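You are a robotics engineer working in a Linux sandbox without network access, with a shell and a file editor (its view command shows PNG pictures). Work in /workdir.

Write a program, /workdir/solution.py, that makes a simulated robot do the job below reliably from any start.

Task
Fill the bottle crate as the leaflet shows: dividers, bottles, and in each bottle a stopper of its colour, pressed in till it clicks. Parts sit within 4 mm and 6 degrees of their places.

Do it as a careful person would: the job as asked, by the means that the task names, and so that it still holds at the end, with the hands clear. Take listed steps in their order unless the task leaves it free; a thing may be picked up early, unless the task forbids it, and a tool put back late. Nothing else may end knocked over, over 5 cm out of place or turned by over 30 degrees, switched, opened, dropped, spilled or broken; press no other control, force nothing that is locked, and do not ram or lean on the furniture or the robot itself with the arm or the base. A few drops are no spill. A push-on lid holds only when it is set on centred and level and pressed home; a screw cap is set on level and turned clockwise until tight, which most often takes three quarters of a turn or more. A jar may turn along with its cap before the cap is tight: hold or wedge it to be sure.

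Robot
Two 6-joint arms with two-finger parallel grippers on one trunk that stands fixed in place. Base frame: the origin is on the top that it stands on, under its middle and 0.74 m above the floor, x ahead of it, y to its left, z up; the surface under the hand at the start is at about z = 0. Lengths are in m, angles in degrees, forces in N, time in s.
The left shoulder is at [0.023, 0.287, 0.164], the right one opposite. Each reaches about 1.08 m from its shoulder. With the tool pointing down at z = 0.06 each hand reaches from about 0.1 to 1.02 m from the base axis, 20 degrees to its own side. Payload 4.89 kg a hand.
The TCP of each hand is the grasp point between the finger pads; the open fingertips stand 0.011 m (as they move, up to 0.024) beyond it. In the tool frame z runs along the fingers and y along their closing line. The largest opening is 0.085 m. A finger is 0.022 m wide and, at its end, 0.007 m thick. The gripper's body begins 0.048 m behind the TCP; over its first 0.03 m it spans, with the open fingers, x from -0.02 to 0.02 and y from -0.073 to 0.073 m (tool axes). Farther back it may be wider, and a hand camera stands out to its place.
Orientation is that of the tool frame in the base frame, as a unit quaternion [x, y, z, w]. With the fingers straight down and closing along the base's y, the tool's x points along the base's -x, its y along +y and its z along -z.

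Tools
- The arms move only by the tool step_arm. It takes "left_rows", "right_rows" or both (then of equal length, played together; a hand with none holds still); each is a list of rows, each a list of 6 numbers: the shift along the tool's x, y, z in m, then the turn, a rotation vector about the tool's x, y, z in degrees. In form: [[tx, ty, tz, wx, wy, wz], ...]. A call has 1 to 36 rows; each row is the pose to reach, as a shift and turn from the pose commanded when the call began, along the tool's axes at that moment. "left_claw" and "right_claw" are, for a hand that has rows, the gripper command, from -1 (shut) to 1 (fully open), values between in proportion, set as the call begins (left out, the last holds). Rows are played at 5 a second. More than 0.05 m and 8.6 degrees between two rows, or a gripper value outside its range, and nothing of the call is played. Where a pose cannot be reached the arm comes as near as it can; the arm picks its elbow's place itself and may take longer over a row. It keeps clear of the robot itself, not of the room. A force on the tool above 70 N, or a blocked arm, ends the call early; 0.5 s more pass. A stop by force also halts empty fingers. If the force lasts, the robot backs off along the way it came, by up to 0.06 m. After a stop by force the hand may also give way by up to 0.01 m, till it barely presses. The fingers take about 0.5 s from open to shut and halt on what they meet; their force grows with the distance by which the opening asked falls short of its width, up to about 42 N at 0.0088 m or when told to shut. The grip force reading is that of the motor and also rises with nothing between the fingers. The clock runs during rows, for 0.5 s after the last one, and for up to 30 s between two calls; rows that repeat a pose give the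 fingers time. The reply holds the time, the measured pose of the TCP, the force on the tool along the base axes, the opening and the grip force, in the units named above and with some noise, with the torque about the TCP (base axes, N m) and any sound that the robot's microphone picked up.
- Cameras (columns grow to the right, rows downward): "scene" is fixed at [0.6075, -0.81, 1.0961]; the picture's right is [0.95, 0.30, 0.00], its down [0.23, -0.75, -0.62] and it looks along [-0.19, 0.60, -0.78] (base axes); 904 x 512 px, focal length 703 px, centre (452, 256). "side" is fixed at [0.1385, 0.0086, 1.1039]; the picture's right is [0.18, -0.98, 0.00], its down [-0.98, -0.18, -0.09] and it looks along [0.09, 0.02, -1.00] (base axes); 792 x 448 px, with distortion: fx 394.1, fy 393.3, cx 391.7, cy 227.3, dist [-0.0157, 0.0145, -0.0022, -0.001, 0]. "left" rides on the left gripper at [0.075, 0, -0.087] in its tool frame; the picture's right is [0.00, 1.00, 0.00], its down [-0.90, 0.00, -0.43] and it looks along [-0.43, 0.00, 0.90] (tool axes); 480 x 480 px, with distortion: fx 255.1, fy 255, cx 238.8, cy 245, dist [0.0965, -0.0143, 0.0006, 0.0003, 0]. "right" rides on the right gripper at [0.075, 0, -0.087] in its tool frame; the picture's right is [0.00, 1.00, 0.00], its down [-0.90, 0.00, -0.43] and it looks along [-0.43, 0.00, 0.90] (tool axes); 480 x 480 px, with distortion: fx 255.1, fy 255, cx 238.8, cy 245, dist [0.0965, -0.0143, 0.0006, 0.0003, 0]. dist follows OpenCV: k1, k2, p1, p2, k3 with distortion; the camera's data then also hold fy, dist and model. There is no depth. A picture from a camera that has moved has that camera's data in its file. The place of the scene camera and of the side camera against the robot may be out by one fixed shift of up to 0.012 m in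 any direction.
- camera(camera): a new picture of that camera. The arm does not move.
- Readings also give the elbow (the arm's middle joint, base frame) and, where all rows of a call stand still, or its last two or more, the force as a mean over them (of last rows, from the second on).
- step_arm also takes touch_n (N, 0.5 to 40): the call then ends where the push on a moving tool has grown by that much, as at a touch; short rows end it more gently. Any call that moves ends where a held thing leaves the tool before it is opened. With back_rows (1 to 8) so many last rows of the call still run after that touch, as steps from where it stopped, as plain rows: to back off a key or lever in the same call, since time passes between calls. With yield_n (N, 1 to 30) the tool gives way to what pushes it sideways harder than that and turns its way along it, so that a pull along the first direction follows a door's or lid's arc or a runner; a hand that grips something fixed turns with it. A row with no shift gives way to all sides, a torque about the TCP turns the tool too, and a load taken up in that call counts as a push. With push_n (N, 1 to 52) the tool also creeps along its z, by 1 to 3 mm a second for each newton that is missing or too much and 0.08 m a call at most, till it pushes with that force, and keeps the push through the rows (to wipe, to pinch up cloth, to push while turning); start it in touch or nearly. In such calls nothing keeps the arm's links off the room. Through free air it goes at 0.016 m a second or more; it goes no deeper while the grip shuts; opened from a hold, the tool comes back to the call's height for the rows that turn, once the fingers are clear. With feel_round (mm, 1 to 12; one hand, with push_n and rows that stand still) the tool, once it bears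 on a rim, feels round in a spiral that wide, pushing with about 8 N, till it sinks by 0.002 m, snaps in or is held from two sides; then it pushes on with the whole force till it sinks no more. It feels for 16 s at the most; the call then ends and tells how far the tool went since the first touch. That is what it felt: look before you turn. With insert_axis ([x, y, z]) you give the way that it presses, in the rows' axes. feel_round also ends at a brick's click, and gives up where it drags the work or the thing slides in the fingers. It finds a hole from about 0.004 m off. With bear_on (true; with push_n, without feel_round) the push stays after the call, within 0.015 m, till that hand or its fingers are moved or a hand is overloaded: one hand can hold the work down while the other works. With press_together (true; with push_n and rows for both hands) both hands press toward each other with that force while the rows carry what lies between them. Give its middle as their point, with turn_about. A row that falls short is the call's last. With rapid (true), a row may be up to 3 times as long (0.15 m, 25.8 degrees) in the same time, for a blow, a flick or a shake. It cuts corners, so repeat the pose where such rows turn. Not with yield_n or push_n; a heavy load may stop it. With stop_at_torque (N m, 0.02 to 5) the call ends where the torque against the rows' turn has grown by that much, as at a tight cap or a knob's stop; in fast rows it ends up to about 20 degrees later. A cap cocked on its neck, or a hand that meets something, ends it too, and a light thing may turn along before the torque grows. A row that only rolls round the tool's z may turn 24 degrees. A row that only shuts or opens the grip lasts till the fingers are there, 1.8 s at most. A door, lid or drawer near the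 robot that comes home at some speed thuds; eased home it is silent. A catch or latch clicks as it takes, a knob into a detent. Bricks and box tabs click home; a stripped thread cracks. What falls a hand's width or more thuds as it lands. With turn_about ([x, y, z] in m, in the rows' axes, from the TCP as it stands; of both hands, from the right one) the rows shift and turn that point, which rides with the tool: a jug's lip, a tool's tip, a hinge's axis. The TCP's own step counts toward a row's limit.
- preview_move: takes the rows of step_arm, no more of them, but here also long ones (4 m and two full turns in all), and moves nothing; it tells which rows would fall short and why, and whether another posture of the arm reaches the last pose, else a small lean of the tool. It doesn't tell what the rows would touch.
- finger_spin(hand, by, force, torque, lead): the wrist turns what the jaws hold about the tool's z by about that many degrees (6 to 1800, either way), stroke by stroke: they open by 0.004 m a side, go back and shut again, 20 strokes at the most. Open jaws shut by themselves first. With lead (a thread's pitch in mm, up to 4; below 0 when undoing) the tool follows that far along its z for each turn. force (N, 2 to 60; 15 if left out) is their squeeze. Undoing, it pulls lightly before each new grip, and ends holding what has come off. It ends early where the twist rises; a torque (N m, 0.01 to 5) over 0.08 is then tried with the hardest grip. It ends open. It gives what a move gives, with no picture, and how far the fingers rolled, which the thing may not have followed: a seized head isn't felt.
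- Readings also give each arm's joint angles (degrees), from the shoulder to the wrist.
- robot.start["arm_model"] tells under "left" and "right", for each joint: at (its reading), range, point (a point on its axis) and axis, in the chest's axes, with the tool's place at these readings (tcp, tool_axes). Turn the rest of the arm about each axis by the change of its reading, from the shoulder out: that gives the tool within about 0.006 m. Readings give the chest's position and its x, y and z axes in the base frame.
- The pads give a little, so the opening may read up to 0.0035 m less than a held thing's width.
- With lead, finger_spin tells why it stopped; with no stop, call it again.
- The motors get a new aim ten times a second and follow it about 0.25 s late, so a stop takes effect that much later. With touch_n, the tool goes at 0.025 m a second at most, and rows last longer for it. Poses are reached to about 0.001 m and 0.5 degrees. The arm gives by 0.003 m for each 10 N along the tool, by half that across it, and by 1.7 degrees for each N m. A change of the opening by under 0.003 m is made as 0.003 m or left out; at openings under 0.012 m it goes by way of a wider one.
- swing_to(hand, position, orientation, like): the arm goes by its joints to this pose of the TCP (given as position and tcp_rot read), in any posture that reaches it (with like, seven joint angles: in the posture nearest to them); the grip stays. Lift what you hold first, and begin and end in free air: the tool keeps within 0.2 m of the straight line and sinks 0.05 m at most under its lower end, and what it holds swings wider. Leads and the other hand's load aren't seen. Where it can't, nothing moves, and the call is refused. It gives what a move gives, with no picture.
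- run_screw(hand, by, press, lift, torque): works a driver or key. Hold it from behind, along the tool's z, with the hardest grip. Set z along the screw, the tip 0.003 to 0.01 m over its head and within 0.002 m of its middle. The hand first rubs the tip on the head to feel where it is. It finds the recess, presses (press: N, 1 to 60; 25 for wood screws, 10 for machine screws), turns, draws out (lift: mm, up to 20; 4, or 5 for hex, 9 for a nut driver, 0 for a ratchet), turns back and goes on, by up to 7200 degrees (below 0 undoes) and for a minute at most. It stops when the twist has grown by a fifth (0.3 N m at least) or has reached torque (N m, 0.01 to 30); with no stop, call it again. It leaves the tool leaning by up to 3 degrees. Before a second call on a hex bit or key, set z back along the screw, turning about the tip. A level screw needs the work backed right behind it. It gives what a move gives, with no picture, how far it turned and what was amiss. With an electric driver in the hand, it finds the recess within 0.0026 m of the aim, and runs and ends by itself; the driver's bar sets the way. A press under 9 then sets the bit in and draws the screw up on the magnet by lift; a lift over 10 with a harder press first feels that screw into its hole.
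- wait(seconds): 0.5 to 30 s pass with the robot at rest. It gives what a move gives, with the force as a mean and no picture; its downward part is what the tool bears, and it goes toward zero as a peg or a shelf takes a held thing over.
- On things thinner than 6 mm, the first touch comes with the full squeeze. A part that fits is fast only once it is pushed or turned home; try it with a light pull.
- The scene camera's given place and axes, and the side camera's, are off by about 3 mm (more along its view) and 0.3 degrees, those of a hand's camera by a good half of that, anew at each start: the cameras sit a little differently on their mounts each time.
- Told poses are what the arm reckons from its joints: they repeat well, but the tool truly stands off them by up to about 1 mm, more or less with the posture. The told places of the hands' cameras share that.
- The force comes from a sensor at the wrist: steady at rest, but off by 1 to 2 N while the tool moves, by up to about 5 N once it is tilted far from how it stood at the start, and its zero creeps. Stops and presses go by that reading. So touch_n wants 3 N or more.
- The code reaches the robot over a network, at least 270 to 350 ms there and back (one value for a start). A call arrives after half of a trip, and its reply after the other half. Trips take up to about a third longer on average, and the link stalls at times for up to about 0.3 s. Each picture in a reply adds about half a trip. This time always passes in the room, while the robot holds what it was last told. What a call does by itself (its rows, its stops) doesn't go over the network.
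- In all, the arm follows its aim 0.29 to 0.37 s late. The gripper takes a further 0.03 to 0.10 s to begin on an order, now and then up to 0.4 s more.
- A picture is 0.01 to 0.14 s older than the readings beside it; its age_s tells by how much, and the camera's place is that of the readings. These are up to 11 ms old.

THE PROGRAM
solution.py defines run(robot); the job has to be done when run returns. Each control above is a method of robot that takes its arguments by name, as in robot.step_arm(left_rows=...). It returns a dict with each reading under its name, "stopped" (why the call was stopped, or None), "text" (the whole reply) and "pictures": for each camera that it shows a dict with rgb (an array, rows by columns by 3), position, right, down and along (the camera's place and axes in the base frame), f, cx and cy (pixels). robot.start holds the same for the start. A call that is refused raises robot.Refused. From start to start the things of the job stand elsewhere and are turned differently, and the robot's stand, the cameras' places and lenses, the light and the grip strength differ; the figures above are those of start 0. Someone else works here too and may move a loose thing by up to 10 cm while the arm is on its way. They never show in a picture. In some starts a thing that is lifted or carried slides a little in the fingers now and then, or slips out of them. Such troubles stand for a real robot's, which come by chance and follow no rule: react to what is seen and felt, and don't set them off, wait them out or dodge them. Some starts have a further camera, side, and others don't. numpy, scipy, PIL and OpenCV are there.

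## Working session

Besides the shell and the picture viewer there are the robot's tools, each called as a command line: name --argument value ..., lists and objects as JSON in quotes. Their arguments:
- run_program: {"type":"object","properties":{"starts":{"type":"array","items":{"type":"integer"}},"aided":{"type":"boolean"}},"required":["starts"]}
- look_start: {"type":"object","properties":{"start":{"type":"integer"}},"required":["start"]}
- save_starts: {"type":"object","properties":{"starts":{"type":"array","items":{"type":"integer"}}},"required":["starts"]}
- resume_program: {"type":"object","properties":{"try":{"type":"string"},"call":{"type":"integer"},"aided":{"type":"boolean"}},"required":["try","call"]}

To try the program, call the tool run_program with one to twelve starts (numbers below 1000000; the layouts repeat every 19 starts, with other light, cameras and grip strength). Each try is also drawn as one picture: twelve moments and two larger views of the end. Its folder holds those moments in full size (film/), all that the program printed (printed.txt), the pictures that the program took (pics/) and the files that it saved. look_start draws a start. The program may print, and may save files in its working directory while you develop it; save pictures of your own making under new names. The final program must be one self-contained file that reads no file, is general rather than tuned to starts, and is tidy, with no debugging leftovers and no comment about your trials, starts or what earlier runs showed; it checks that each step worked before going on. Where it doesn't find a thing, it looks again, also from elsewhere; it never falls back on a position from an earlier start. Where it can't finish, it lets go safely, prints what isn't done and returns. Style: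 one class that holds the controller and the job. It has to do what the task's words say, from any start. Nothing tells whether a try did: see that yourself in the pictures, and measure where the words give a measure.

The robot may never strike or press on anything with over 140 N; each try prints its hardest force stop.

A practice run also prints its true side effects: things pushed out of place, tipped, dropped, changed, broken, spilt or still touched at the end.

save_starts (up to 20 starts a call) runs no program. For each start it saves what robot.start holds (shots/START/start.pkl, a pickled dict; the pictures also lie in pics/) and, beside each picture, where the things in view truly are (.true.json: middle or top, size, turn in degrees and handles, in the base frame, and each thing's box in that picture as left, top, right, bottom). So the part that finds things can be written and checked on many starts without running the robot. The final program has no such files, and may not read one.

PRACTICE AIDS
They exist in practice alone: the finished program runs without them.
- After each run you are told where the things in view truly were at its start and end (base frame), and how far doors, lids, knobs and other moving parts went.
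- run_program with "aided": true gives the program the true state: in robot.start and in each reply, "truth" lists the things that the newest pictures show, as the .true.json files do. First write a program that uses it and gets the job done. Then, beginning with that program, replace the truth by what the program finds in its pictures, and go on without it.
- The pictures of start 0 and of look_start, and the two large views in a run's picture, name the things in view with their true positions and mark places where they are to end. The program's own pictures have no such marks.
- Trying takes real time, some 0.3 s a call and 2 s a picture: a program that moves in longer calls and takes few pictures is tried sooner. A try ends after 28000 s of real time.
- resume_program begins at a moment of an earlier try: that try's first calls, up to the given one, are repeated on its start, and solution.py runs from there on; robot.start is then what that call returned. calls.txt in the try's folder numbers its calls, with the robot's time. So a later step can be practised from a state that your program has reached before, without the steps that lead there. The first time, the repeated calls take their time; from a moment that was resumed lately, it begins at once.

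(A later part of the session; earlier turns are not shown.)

run_program --starts '[58,59,62,63,64,65,66,67,68,69,70,75]' --aided true

```text
start 58: the simulator could not run this start; take another

start 59: the program ran to its end; ended at 1327 s after 530 calls; force stops 0; side effects: none; picture: runs/042_start59/film.png
truly, at the start (base frame, m): slotted divider middle [0.532, -0.09, 0.044], turned -2.0 degrees; slotted divider middle [0.531, -0.146, 0.044], turned -2.0 degrees; cream liqueur bottle middle [0.201, 0.105, 0.075], turned 86.0 degrees; cream liqueur bottle middle [0.423, 0.243, 0.075], turned -111.0 degrees; red liqueur bottle middle [0.209, 0.356, 0.075], turned -27.0 degrees; red liqueur bottle middle [0.445, 0.53, 0.075], turned 70.0 degrees; green liqueur bottle middle [0.176, 0.22, 0.075], turned 125.0 degrees; green liqueur bottle middle [0.469, 0.358, 0.075], turned -144.0 degrees; cream stopper middle [0.199, 0.011, 0.015], turned 6.0 degrees; cream stopper middle [0.095, -0.129, 0.015], turned 172.0 degrees; red stopper middle [0.614, -0.216, 0.015], turned -141.0 degrees; red stopper middle [0.483, -0.036, 0.015], turned -89.0 degrees; green stopper middle [0.43, -0.25, 0.013], turned 106.0 degrees; green stopper middle [0.266, -0.065, 0.015], turned 41.0 degrees; leaflet middle [0.674, 0.21, 0.133], turned -90.0 degrees; divider rack middle [0.531, -0.118, 0.013], turned -2.0 degrees
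truly, at the end (base frame, m): slotted divider middle [0.36, 0.12, 0.04], turned 1.0 degrees; slotted divider middle [0.36, 0.058, 0.04], turned -180.0 degrees; cream liqueur bottle middle [0.201, 0.105, 0.075], turned 86.0 degrees; cream liqueur bottle middle [0.423, 0.243, 0.075], turned -111.0 degrees; red liqueur bottle middle [0.209, 0.356, 0.075], turned -27.0 degrees; red liqueur bottle middle [0.445, 0.53, 0.075], turned 70.0 degrees; green liqueur bottle middle [0.176, 0.22, 0.075], turned 125.0 degrees; green liqueur bottle middle [0.469, 0.358, 0.075], turned -144.0 degrees; cream stopper middle [0.199, 0.011, 0.015], turned 6.0 degrees; cream stopper middle [0.095, -0.129, 0.015], turned 172.0 degrees; red stopper middle [0.614, -0.216, 0.015], turned -141.0 degrees; red stopper middle [0.483, -0.036, 0.015], turned -89.0 degrees; green stopper middle [0.43, -0.25, 0.013], turned 106.0 degrees; green stopper middle [0.266, -0.065, 0.015], turned 41.0 degrees; bottle crate middle [0.36, 0.089, 0.035], turned -90.0 degrees; leaflet middle [0.674, 0.21, 0.133], turned -90.0 degrees

start 62: the simulator could not run this start; take another

start 63: the program did not end by itself; ended at 105 s after 55 calls; force stops 0; side effects: crate divider0 is still touched; picture: runs/042_start63/film.png
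truly, at the start (base frame, m): slotted divider middle [0.469, -0.241, 0.044], turned -1.0 degrees; slotted divider middle [0.468, -0.297, 0.044], turned -1.0 degrees; cream liqueur bottle middle [0.451, 0.023, 0.075], turned 23.0 degrees; cream liqueur bottle middle [0.364, 0.107, 0.075], turned 115.0 degrees; red liqueur bottle middle [0.257, 0.2, 0.075], turned -90.0 degrees; red liqueur bottle middle [0.424, 0.305, 0.075], turned 136.0 degrees; green liqueur bottle middle [0.218, 0.279, 0.075], turned 162.0 degrees; green liqueur bottle middle [0.155, -0.034, 0.075], turned 8.0 degrees; cream stopper middle [0.218, -0.504, 0.015], turned 51.0 degrees; cream stopper middle [0.46, -0.051, 0.015], turned -83.0 degrees; red stopper middle [0.399, -0.396, 0.015], turned -75.0 degrees; red stopper middle [0.111, -0.278, 0.015], turned 30.0 degrees; green stopper middle [0.084, -0.182, 0.015], turned -126.0 degrees; green stopper middle [0.364, -0.325, 0.015], turned -129.0 degrees; leaflet middle [0.608, 0.127, 0.133], turned -88.0 degrees; divider rack middle [0.469, -0.269, 0.013], turned -1.0 degrees
truly, at the end (base frame, m): slotted divider middle [0.294, -0.079, 0.132], turned 0.0 degrees; slotted divider middle [0.391, -0.281, 0.027], turned -23.0 degrees; cream liqueur bottle middle [0.451, 0.023, 0.075], turned 23.0 degrees; cream liqueur bottle middle [0.364, 0.107, 0.075], turned 115.0 degrees; red liqueur bottle middle [0.257, 0.2, 0.075], turned -90.0 degrees; red liqueur bottle middle [0.424, 0.305, 0.075], turned 136.0 degrees; green liqueur bottle middle [0.218, 0.279, 0.075], turned 162.0 degrees; green liqueur bottle middle [0.155, -0.034, 0.075], turned 8.0 degrees; cream stopper middle [0.218, -0.504, 0.015], turned 51.0 degrees; cream stopper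 middle [0.46, -0.051, 0.015], turned -83.0 degrees; red stopper middle [0.399, -0.396, 0.015], turned -75.0 degrees; red stopper middle [0.111, -0.278, 0.015], turned 30.0 degrees; green stopper middle [0.084, -0.182, 0.015], turned -126.0 degrees; green stopper middle [0.364, -0.325, 0.015], turned -129.0 degrees; bottle crate middle [0.31, -0.06, 0.035], turned -90.0 degrees; divider rack middle [0.469, -0.262, 0.013], turned -1.0 degrees

start 64: the program ran to its end; ended at 1191 s after 487 calls; force stops 0; side effects: none; picture: runs/042_start64/film.png
truly, at the start (base frame, m): slotted divider middle [0.487, -0.328, 0.044], turned -17.0 degrees; slotted divider middle [0.47, -0.382, 0.044], turned -17.0 degrees; cream liqueur bottle middle [0.378, 0.211, 0.075], turned -17.0 degrees; cream liqueur bottle middle [0.098, 0.083, 0.075], turned 113.0 degrees; red liqueur bottle middle [0.185, 0.053, 0.075], turned -30.0 degrees; red liqueur bottle middle [0.412, 0.052, 0.075], turned -105.0 degrees; green liqueur bottle middle [0.495, 0.024, 0.075], turned -174.0 degrees; green liqueur bottle middle [0.263, 0.26, 0.075], turned 98.0 degrees; cream stopper middle [0.459, -0.457, 0.015], turned -138.0 degrees; cream stopper middle [0.485, -0.201, 0.015], turned 116.0 degrees; red stopper middle [0.336, -0.25, 0.015], turned 125.0 degrees; red stopper middle [0.447, -0.257, 0.015], turned 34.0 degrees; green stopper middle [0.155, -0.138, 0.015], turned -14.0 degrees; green stopper middle [0.265, -0.256, 0.015], turned 58.0 degrees; leaflet middle [0.661, 0.035, 0.133], turned -94.0 degrees; bottle crate middle [0.36, -0.11, 0.035], turned -90.0 degrees
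truly, at the end (base frame, m): slotted divider middle [0.365, -0.074, 0.04], turned 2.0 degrees; slotted divider middle [0.367, -0.136, 0.04], turned -178.0 degrees; cream liqueur bottle middle [0.378, 0.211, 0.075], turned -17.0 degrees; cream liqueur bottle middle [0.098, 0.083, 0.075], turned 113.0 degrees; red liqueur bottle middle [0.185, 0.053, 0.075], turned -30.0 degrees; red liqueur bottle middle [0.412, 0.052, 0.075], turned -105.0 degrees; green liqueur bottle middle [0.495, 0.024, 0.075], turned -174.0 degrees; green liqueur bottle middle [0.263, 0.26, 0.075], turned 98.0 degrees; cream stopper middle [0.459, -0.457, 0.015], turned -138.0 degrees; cream stopper middle [0.485, -0.201, 0.015], turned 116.0 degrees; red stopper middle [0.336, -0.25, 0.015], turned 125.0 degrees; red stopper middle [0.391, -0.254, 0.016], turned 37.0 degrees; green stopper middle [0.155, -0.138, 0.015], turned -14.0 degrees; green stopper middle [0.265, -0.256, 0.015], turned 58.0 degrees; divider rack middle [0.429, -0.266, 0.031], turned -15.0 degrees; bottle crate middle [0.366, -0.105, 0.035], turned -88.0 degrees

start 65: the program ran to its end; ended at 709 s after 284 calls; force stops 0; side effects: none; picture: runs/042_start65/film.png
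truly, at the start (base frame, m): slotted divider middle [0.498, -0.196, 0.044], turned -2.0 degrees; slotted divider middle [0.496, -0.252, 0.044], turned -2.0 degrees; cream liqueur bottle middle [0.225, 0.37, 0.075], turned -14.0 degrees; cream liqueur bottle middle [0.288, 0.224, 0.075], turned -92.0 degrees; red liqueur bottle middle [0.521, 0.171, 0.075], turned 83.0 degrees; red liqueur bottle middle [0.501, -0.102, 0.075], turned -32.0 degrees; green liqueur bottle middle [0.213, 0.149, 0.075], turned -115.0 degrees; green liqueur bottle middle [0.424, 0.494, 0.075], turned -165.0 degrees; cream stopper middle [0.226, -0.397, 0.015], turned 91.0 degrees; cream stopper middle [0.138, -0.233, 0.015], turned 110.0 degrees; red stopper middle [0.534, -0.32, 0.015], turned -111.0 degrees; red stopper middle [0.191, -0.091, 0.015], turned 67.0 degrees; green stopper middle [0.048, -0.192, 0.015], turned -46.0 degrees; green stopper middle [0.25, -0.143, 0.015], turned 24.0 degrees; leaflet middle [0.661, 0.143, 0.133], turned -90.0 degrees; divider rack middle [0.497, -0.224, 0.013], turned -2.0 degrees
truly, at the end (base frame, m): slotted divider middle [0.358, -0.042, 0.04], turned 0.0 degrees; slotted divider middle [0.358, 0.021, 0.04], turned 0.0 degrees; cream liqueur bottle middle [0.225, 0.37, 0.075], turned -14.0 degrees; cream liqueur bottle middle [0.288, 0.224, 0.075], turned -92.0 degrees; red liqueur bottle middle [0.521, 0.171, 0.075], turned 83.0 degrees; red liqueur bottle middle [0.58, -0.479, 0.075], turned -70.0 degrees; green liqueur bottle middle [0.213, 0.149, 0.075], turned -115.0 degrees; green liqueur bottle middle [0.424, 0.494, 0.075], turned -165.0 degrees; cream stopper middle [0.226, -0.397, 0.015], turned 91.0 degrees; cream stopper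 middle [0.138, -0.233, 0.015], turned 110.0 degrees; red stopper middle [0.534, -0.32, 0.015], turned -111.0 degrees; red stopper middle [0.191, -0.091, 0.015], turned 67.0 degrees; green stopper middle [0.048, -0.192, 0.015], turned -46.0 degrees; green stopper middle [0.25, -0.143, 0.015], turned 24.0 degrees; bottle crate middle [0.358, -0.01, 0.035], turned -90.0 degrees

start 66: the program ran to its end; ended at 317 s after 120 calls; force stops 0; side effects: none; picture: runs/042_start66/film.png
truly, at the start (base frame, m): slotted divider middle [0.563, -0.183, 0.044], turned 29.0 degrees; slotted divider middle [0.59, -0.232, 0.044], turned 29.0 degrees; cream liqueur bottle middle [0.162, -0.15, 0.075], turned -94.0 degrees; cream liqueur bottle middle [0.459, 0.362, 0.075], turned -156.0 degrees; red liqueur bottle middle [0.267, 0.269, 0.075], turned -49.0 degrees; red liqueur bottle middle [0.434, 0.247, 0.075], turned -76.0 degrees; green liqueur bottle middle [0.424, 0.17, 0.075], turned -179.0 degrees; green liqueur bottle middle [0.191, -0.043, 0.075], turned 130.0 degrees; cream stopper middle [0.404, -0.161, 0.015], turned 113.0 degrees; cream stopper middle [0.282, -0.16, 0.015], turned -46.0 degrees; red stopper middle [0.489, -0.329, 0.015], turned -101.0 degrees; red stopper middle [0.112, -0.309, 0.015], turned 157.0 degrees; green stopper middle [0.552, -0.106, 0.015], turned 106.0 degrees; green stopper middle [0.198, -0.218, 0.015], turned -14.0 degrees; leaflet middle [0.631, 0.19, 0.133], turned -86.0 degrees; divider rack middle [0.576, -0.207, 0.013], turned 29.0 degrees
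truly, at the end (base frame, m): slotted divider middle [0.358, 0.021, 0.04], turned 0.0 degrees; slotted divider middle [0.358, -0.041, 0.04], turned 0.0 degrees; cream liqueur bottle middle [0.162, -0.15, 0.075], turned -94.0 degrees; cream liqueur bottle middle [0.459, 0.362, 0.075], turned -156.0 degrees; red liqueur bottle middle [0.267, 0.269, 0.075], turned -49.0 degrees; red liqueur bottle middle [0.434, 0.247, 0.075], turned -76.0 degrees; green liqueur bottle middle [0.424, 0.17, 0.075], turned -179.0 degrees; green liqueur bottle middle [0.191, -0.043, 0.075], turned 130.0 degrees; cream stopper middle [0.404, -0.161, 0.015], turned 113.0 degrees; cream stopper middle [0.282, -0.16, 0.015], turned -46.0 degrees; red stopper middle [0.489, -0.329, 0.015], turned -101.0 degrees; red stopper middle [0.112, -0.309, 0.015], turned 157.0 degrees; green stopper middle [0.552, -0.106, 0.015], turned 106.0 degrees; green stopper middle [0.198, -0.218, 0.015], turned -14.0 degrees; bottle crate middle [0.358, -0.01, 0.035], turned -90.0 degrees

start 67: the program ran to its end; ended at 293 s after 112 calls; force stops 0; side effects: none; picture: runs/042_start67/film.png
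truly, at the start (base frame, m): slotted divider middle [0.563, -0.244, 0.044], turned 13.0 degrees; slotted divider middle [0.576, -0.299, 0.044], turned 13.0 degrees; cream liqueur bottle middle [0.229, -0.024, 0.075], turned 110.0 degrees; cream liqueur bottle middle [0.382, 0.252, 0.075], turned 94.0 degrees; red liqueur bottle middle [0.228, 0.247, 0.075], turned -38.0 degrees; red liqueur bottle middle [0.499, 0.069, 0.075], turned -14.0 degrees; green liqueur bottle middle [0.254, 0.332, 0.075], turned 105.0 degrees; green liqueur bottle middle [0.337, 0.056, 0.075], turned -89.0 degrees; cream stopper middle [0.449, -0.283, 0.015], turned -73.0 degrees; cream stopper middle [0.21, -0.387, 0.015], turned -159.0 degrees; red stopper middle [0.462, -0.376, 0.015], turned -59.0 degrees; red stopper middle [0.485, -0.053, 0.015], turned 162.0 degrees; green stopper middle [0.328, -0.532, 0.015], turned -14.0 degrees; green stopper middle [0.229, -0.197, 0.015], turned -29.0 degrees; leaflet middle [0.658, 0.057, 0.133], turned -87.0 degrees; divider rack middle [0.57, -0.271, 0.013], turned 13.0 degrees
truly, at the end (base frame, m): slotted divider middle [0.363, -0.078, 0.04], turned -180.0 degrees; slotted divider middle [0.362, -0.14, 0.04], turned -180.0 degrees; cream liqueur bottle middle [0.229, -0.024, 0.075], turned 110.0 degrees; cream liqueur bottle middle [0.382, 0.252, 0.075], turned 94.0 degrees; red liqueur bottle middle [0.228, 0.247, 0.075], turned -38.0 degrees; red liqueur bottle middle [0.499, 0.069, 0.075], turned -14.0 degrees; green liqueur bottle middle [0.254, 0.332, 0.075], turned 105.0 degrees; green liqueur bottle middle [0.337, 0.056, 0.075], turned -89.0 degrees; cream stopper middle [0.449, -0.283, 0.015], turned -73.0 degrees;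 cream stopper middle [0.21, -0.387, 0.015], turned -159.0 degrees; red stopper middle [0.462, -0.376, 0.015], turned -59.0 degrees; red stopper middle [0.485, -0.053, 0.015], turned 162.0 degrees; green stopper middle [0.328, -0.532, 0.015], turned -14.0 degrees; green stopper middle [0.229, -0.197, 0.015], turned -29.0 degrees; bottle crate middle [0.362, -0.109, 0.035], turned -90.0 degrees; leaflet middle [0.658, 0.057, 0.133], turned -87.0 degrees

start 68: the simulator could not run this start; take another

start 69: the simulator could not run this start; take another

start 70: the simulator could not run this start; take another

start 75: the simulator could not run this start; take another
```

```bash
cd /workdir; df -h /workdir /tmp | cat; free -m; ls runs/042_start58 runs/042_start63 runs/040_start60; tail -5 runs/042_start63/printed.txt | cut -c1-400; tail -3 runs/042_start63/log.txt | cut -c1-200; tail -3 runs/042_start63/calls.txt | cut -c1-200; ./sumup 042; for s in 59 64 65 66 67; do ./story runs/042_start$s "" 900; done
```

```text
Filesystem      Size  Used Avail Use% Mounted on
/dev/vda        252G  5.9G   76G   8% /
/dev/vda        252G  5.9G   76G   8% /
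               total        used        free      shared  buff/cache   available
Mem:            3984         292        3767          13          96        3691
Swap:              0           0           0
runs/040_start60:
log.txt
pics
printed.txt
solution.py

runs/042_start58:
log.txt
pics
printed.txt
solution.py

runs/042_start63:
calls.txt
film
film.png
log.txt
pics
printed.txt
solution.py
    #51 t99.1 l n3 {'left_claw': -1.0} [0.4981, -0.2354, 0.0782] e [0.1, 0.1, -0.2, -0.0, 0.0, -0.2] F [-0.4, 1.7, 2.4] T [-0.1, -0.04, 0.0] w 0.0061 head pan, tilt: [-2.4, 64.7]
    #52 t100.9 l n4 {} [0.498, -0.2355, 0.112] e [0.0, 0.2, -0.0, -0.0, 0.0, -0.2] F [-0.5, -0.4, 0.3] T [0.07, -0.1, -0.03] w 0.0061 head pan, tilt: [-2.4, 64.7]
  insert
53 100.9 s step_arm
54 101.3 s preview_move
55 105.1 s step_arm
== 042_start58 snaps 0 thuds 1 leant 0 puts 0  
      1    the divider slipped out of the fingers.
== 042_start59 snaps 0 thuds 1 leant 0 puts 2 END t 1325.9 cpu 229 The crate is filled.
      1    the divider slipped out of the fingers.
      6    the divider stopped 62 mm above its seat.
      1    the divider does not show where it should be.
      1    no divider can be reached.
      1    no divider can be seen.
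      1    the divider slipped out of the fingers.
      2    no divider can be seen.
== 042_start62 snaps 0 thuds 1 leant 0 puts 0  
      1    the divider does not show where it should be.
      1    the divider slipped out of the fingers.
== 042_start63 snaps 0 thuds 0 leant 0 puts 0  
      1    the divider slipped out of the fingers.
== 042_start64 snaps 0 thuds 1 leant 0 puts 5 END t 1190.4 cpu 247 The crate is filled.
      1    the divider slipped out of the fingers.
      1    the divider does not show where it should be.
      1    no divider can be reached.
      1    the divider had to be let go where it was.
      2    the divider slipped out of the fingers.
      1    the divider did not stay as it was set down.
      2    the divider stopped 62 mm above its seat.
== 042_start65 snaps 0 thuds 1 leant 0 puts 1 END t 708.7 cpu 194 The crate is filled.
      1    the divider slipped out of the fingers.
      1    the divider does not show where it should be.
      1    the divider slipped out of the fingers.
== 042_start66 snaps 0 thuds 0 leant 0 puts 0 END t 315.9 cpu 80 The crate is filled.
      2    the divider slipped out of the fingers.
== 042_start67 snaps 0 thuds 0 leant 0 puts 0 END t 293.1 cpu 79 The crate is filled.
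      2    the divider slipped out of the fingers.
== 042_start68 snaps 0 thuds 0 leant 0 puts 0  
      2    the divider slipped out of the fingers.
== 042_start69 snaps 0 thuds 1 leant 0 puts 0  
      1    the divider slipped out of the fingers.
== 042_start70 snaps 0 thuds 1 leant 0 puts 0  
      1    the divider slipped out of the fingers.
== 042_start75 snaps 0 thuds 0 leant 0 puts 0  
      1    the divider slipped out of the fingers.
divider None:  Pld0 ins DROP[0.531,-0.147,0.073] !divider slipped. Prd2 ins !divider stopped 62 mm above. ins !divider stopped 62 mm above. ins !divider stopped 62 mm above. put Prd30 ins !divider stopped 62 mm above. ins !divider stopped 62 mm above. ins !divider stopped 62 mm above. put Pld0 !divider does not show. !no divider can be reached. Pld7 ins => True
divider None:  !no divider can be seen. Prd4 ins DROP[0.375,0.255,0.185] !divider slipped. !no divider can be seen. !no divider can be seen. Pld3 ins => True
END t 1325.9 cpu 229
divider None:  Prd0 ins DROP[0.47,-0.382,0.1] !divider slipped. DRAG Pld0 !divider does not show. !no divider can be reached. Pld40 Pld16 ins => True
divider None:  Prd28 put !divider had to be let go where it was. Prd1 put DROP[0.533,-0.327,0.2] !divider slipped. Pld15 put !divider slipped. Pld15 put !divider did not stay as it was set down. Prd16 put Prd47 ins !divider stopped 62 mm above. ins !divider stopped 62 mm above. ins => True
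END t 1190.4 cpu 247
divider None:  Pld0 ins DROP[0.471,-0.17,0.191] !divider slipped. Prd2 Prd30 !divider does not show. Prd3 Pld45 Prb0 put DRAG Prd15 ins => True
divider None:  Prd4 ins DROP[0.499,-0.196,0.1] !divider slipped. Pld1 DRAG Pld2 ins => True
END t 708.7 cpu 194
divider None:  Pld0 ins DROP[0.378,-0.0,0.101] !divider slipped. Prd4 ins => True
divider None:  Prd0 ins DROP[0.589,-0.231,0.046] !divider slipped. Pld4 ins => True
END t 315.9 cpu 80
divider None:  Prd0 ins DROP[0.564,-0.245,0.073] !divider slipped. Prd6 ins => True
divider None:  Prd0 ins DROP[0.576,-0.301,0.055] !divider slipped. Prd2 ins => True
END t 293.1 cpu 79
```

View /workdir/runs/042_start64/film.png

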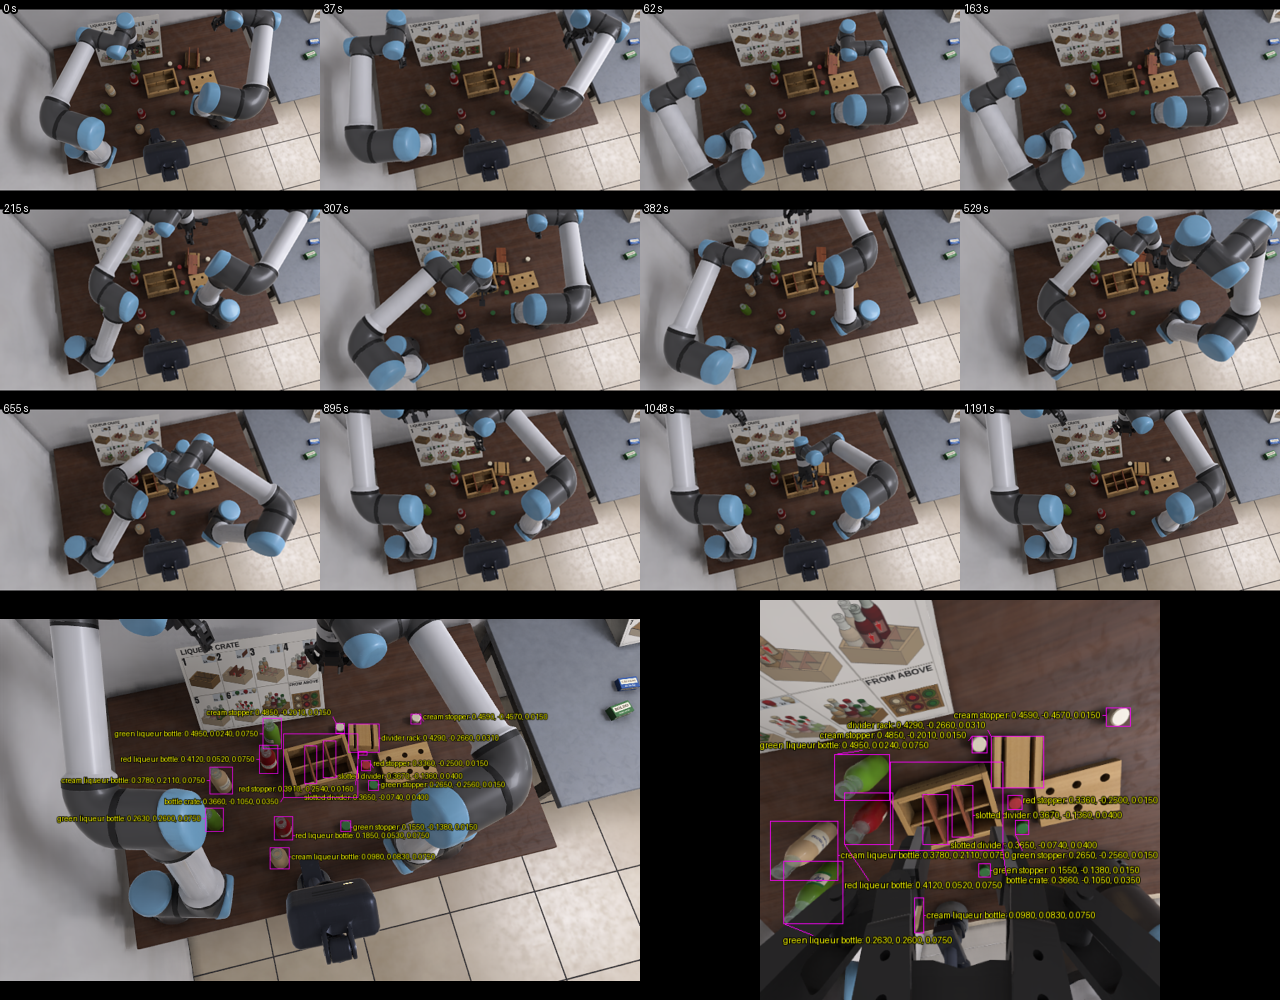

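```bash
cd /workdir && ls && ./story runs/042_start64 "" 600 | head -80
```

```text
__pycache__
anaprobe.py
base.py
cam.py
core.py
data.py
e1.py
e2.py
e3.py
e4.py
e5.py
e6.py
fake.py
fk
flatall
gen.py
lay.py
layouts
log.txt
mk
mont.py
pics
runs
scene.py
seg
short
shots
solution.py
solution_fk.py
src
start0
story
sub.py
sumup
t_abs.py
t_askew.py
t_cls.py
t_col.py
t_dbg.py
t_div.py
t_feat.py
t_feat2.py
t_find.py
t_fit.py
t_flat.py
t_flat2.py
t_flat3.py
t_flat4.py
t_gap.py
t_ghost.py
t_leaf.py
t_load.py
t_load2.py
t_mask.py
t_meas.py
t_meas2.py
t_one.py
t_pad.py
t_pad2.py
t_path.py
t_plot.py
t_pocket.py
t_prof.py
t_reach.py
t_rect.py
t_rel.py
t_s3.py
t_sh.py
t_share.py
t_side.py
t_slide.py
t_st.py
t_tip.py
t_tr.py
t_view.py
t_wall.py
t_wall2.py
v
divider None:  Prd0 ins DROP[0.47,-0.382,0.1] !divider slipped. DRAG Pld0 !divider does not show. !no divider can be reached. Pld40 Pld16 ins => True
divider None:  Prd28 put !divider had to be let go where it was. Prd1 put DROP[0.533,-0.327,0.2] !divider slipped. Pld15 put !divider slipped. Pld15 put !divider did not stay as it was set down. Prd16 put Prd47 ins !divider stopped 62 mm above. ins !divider stopped 62 mm above. ins => True
END t 1190.4 cpu 247
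```

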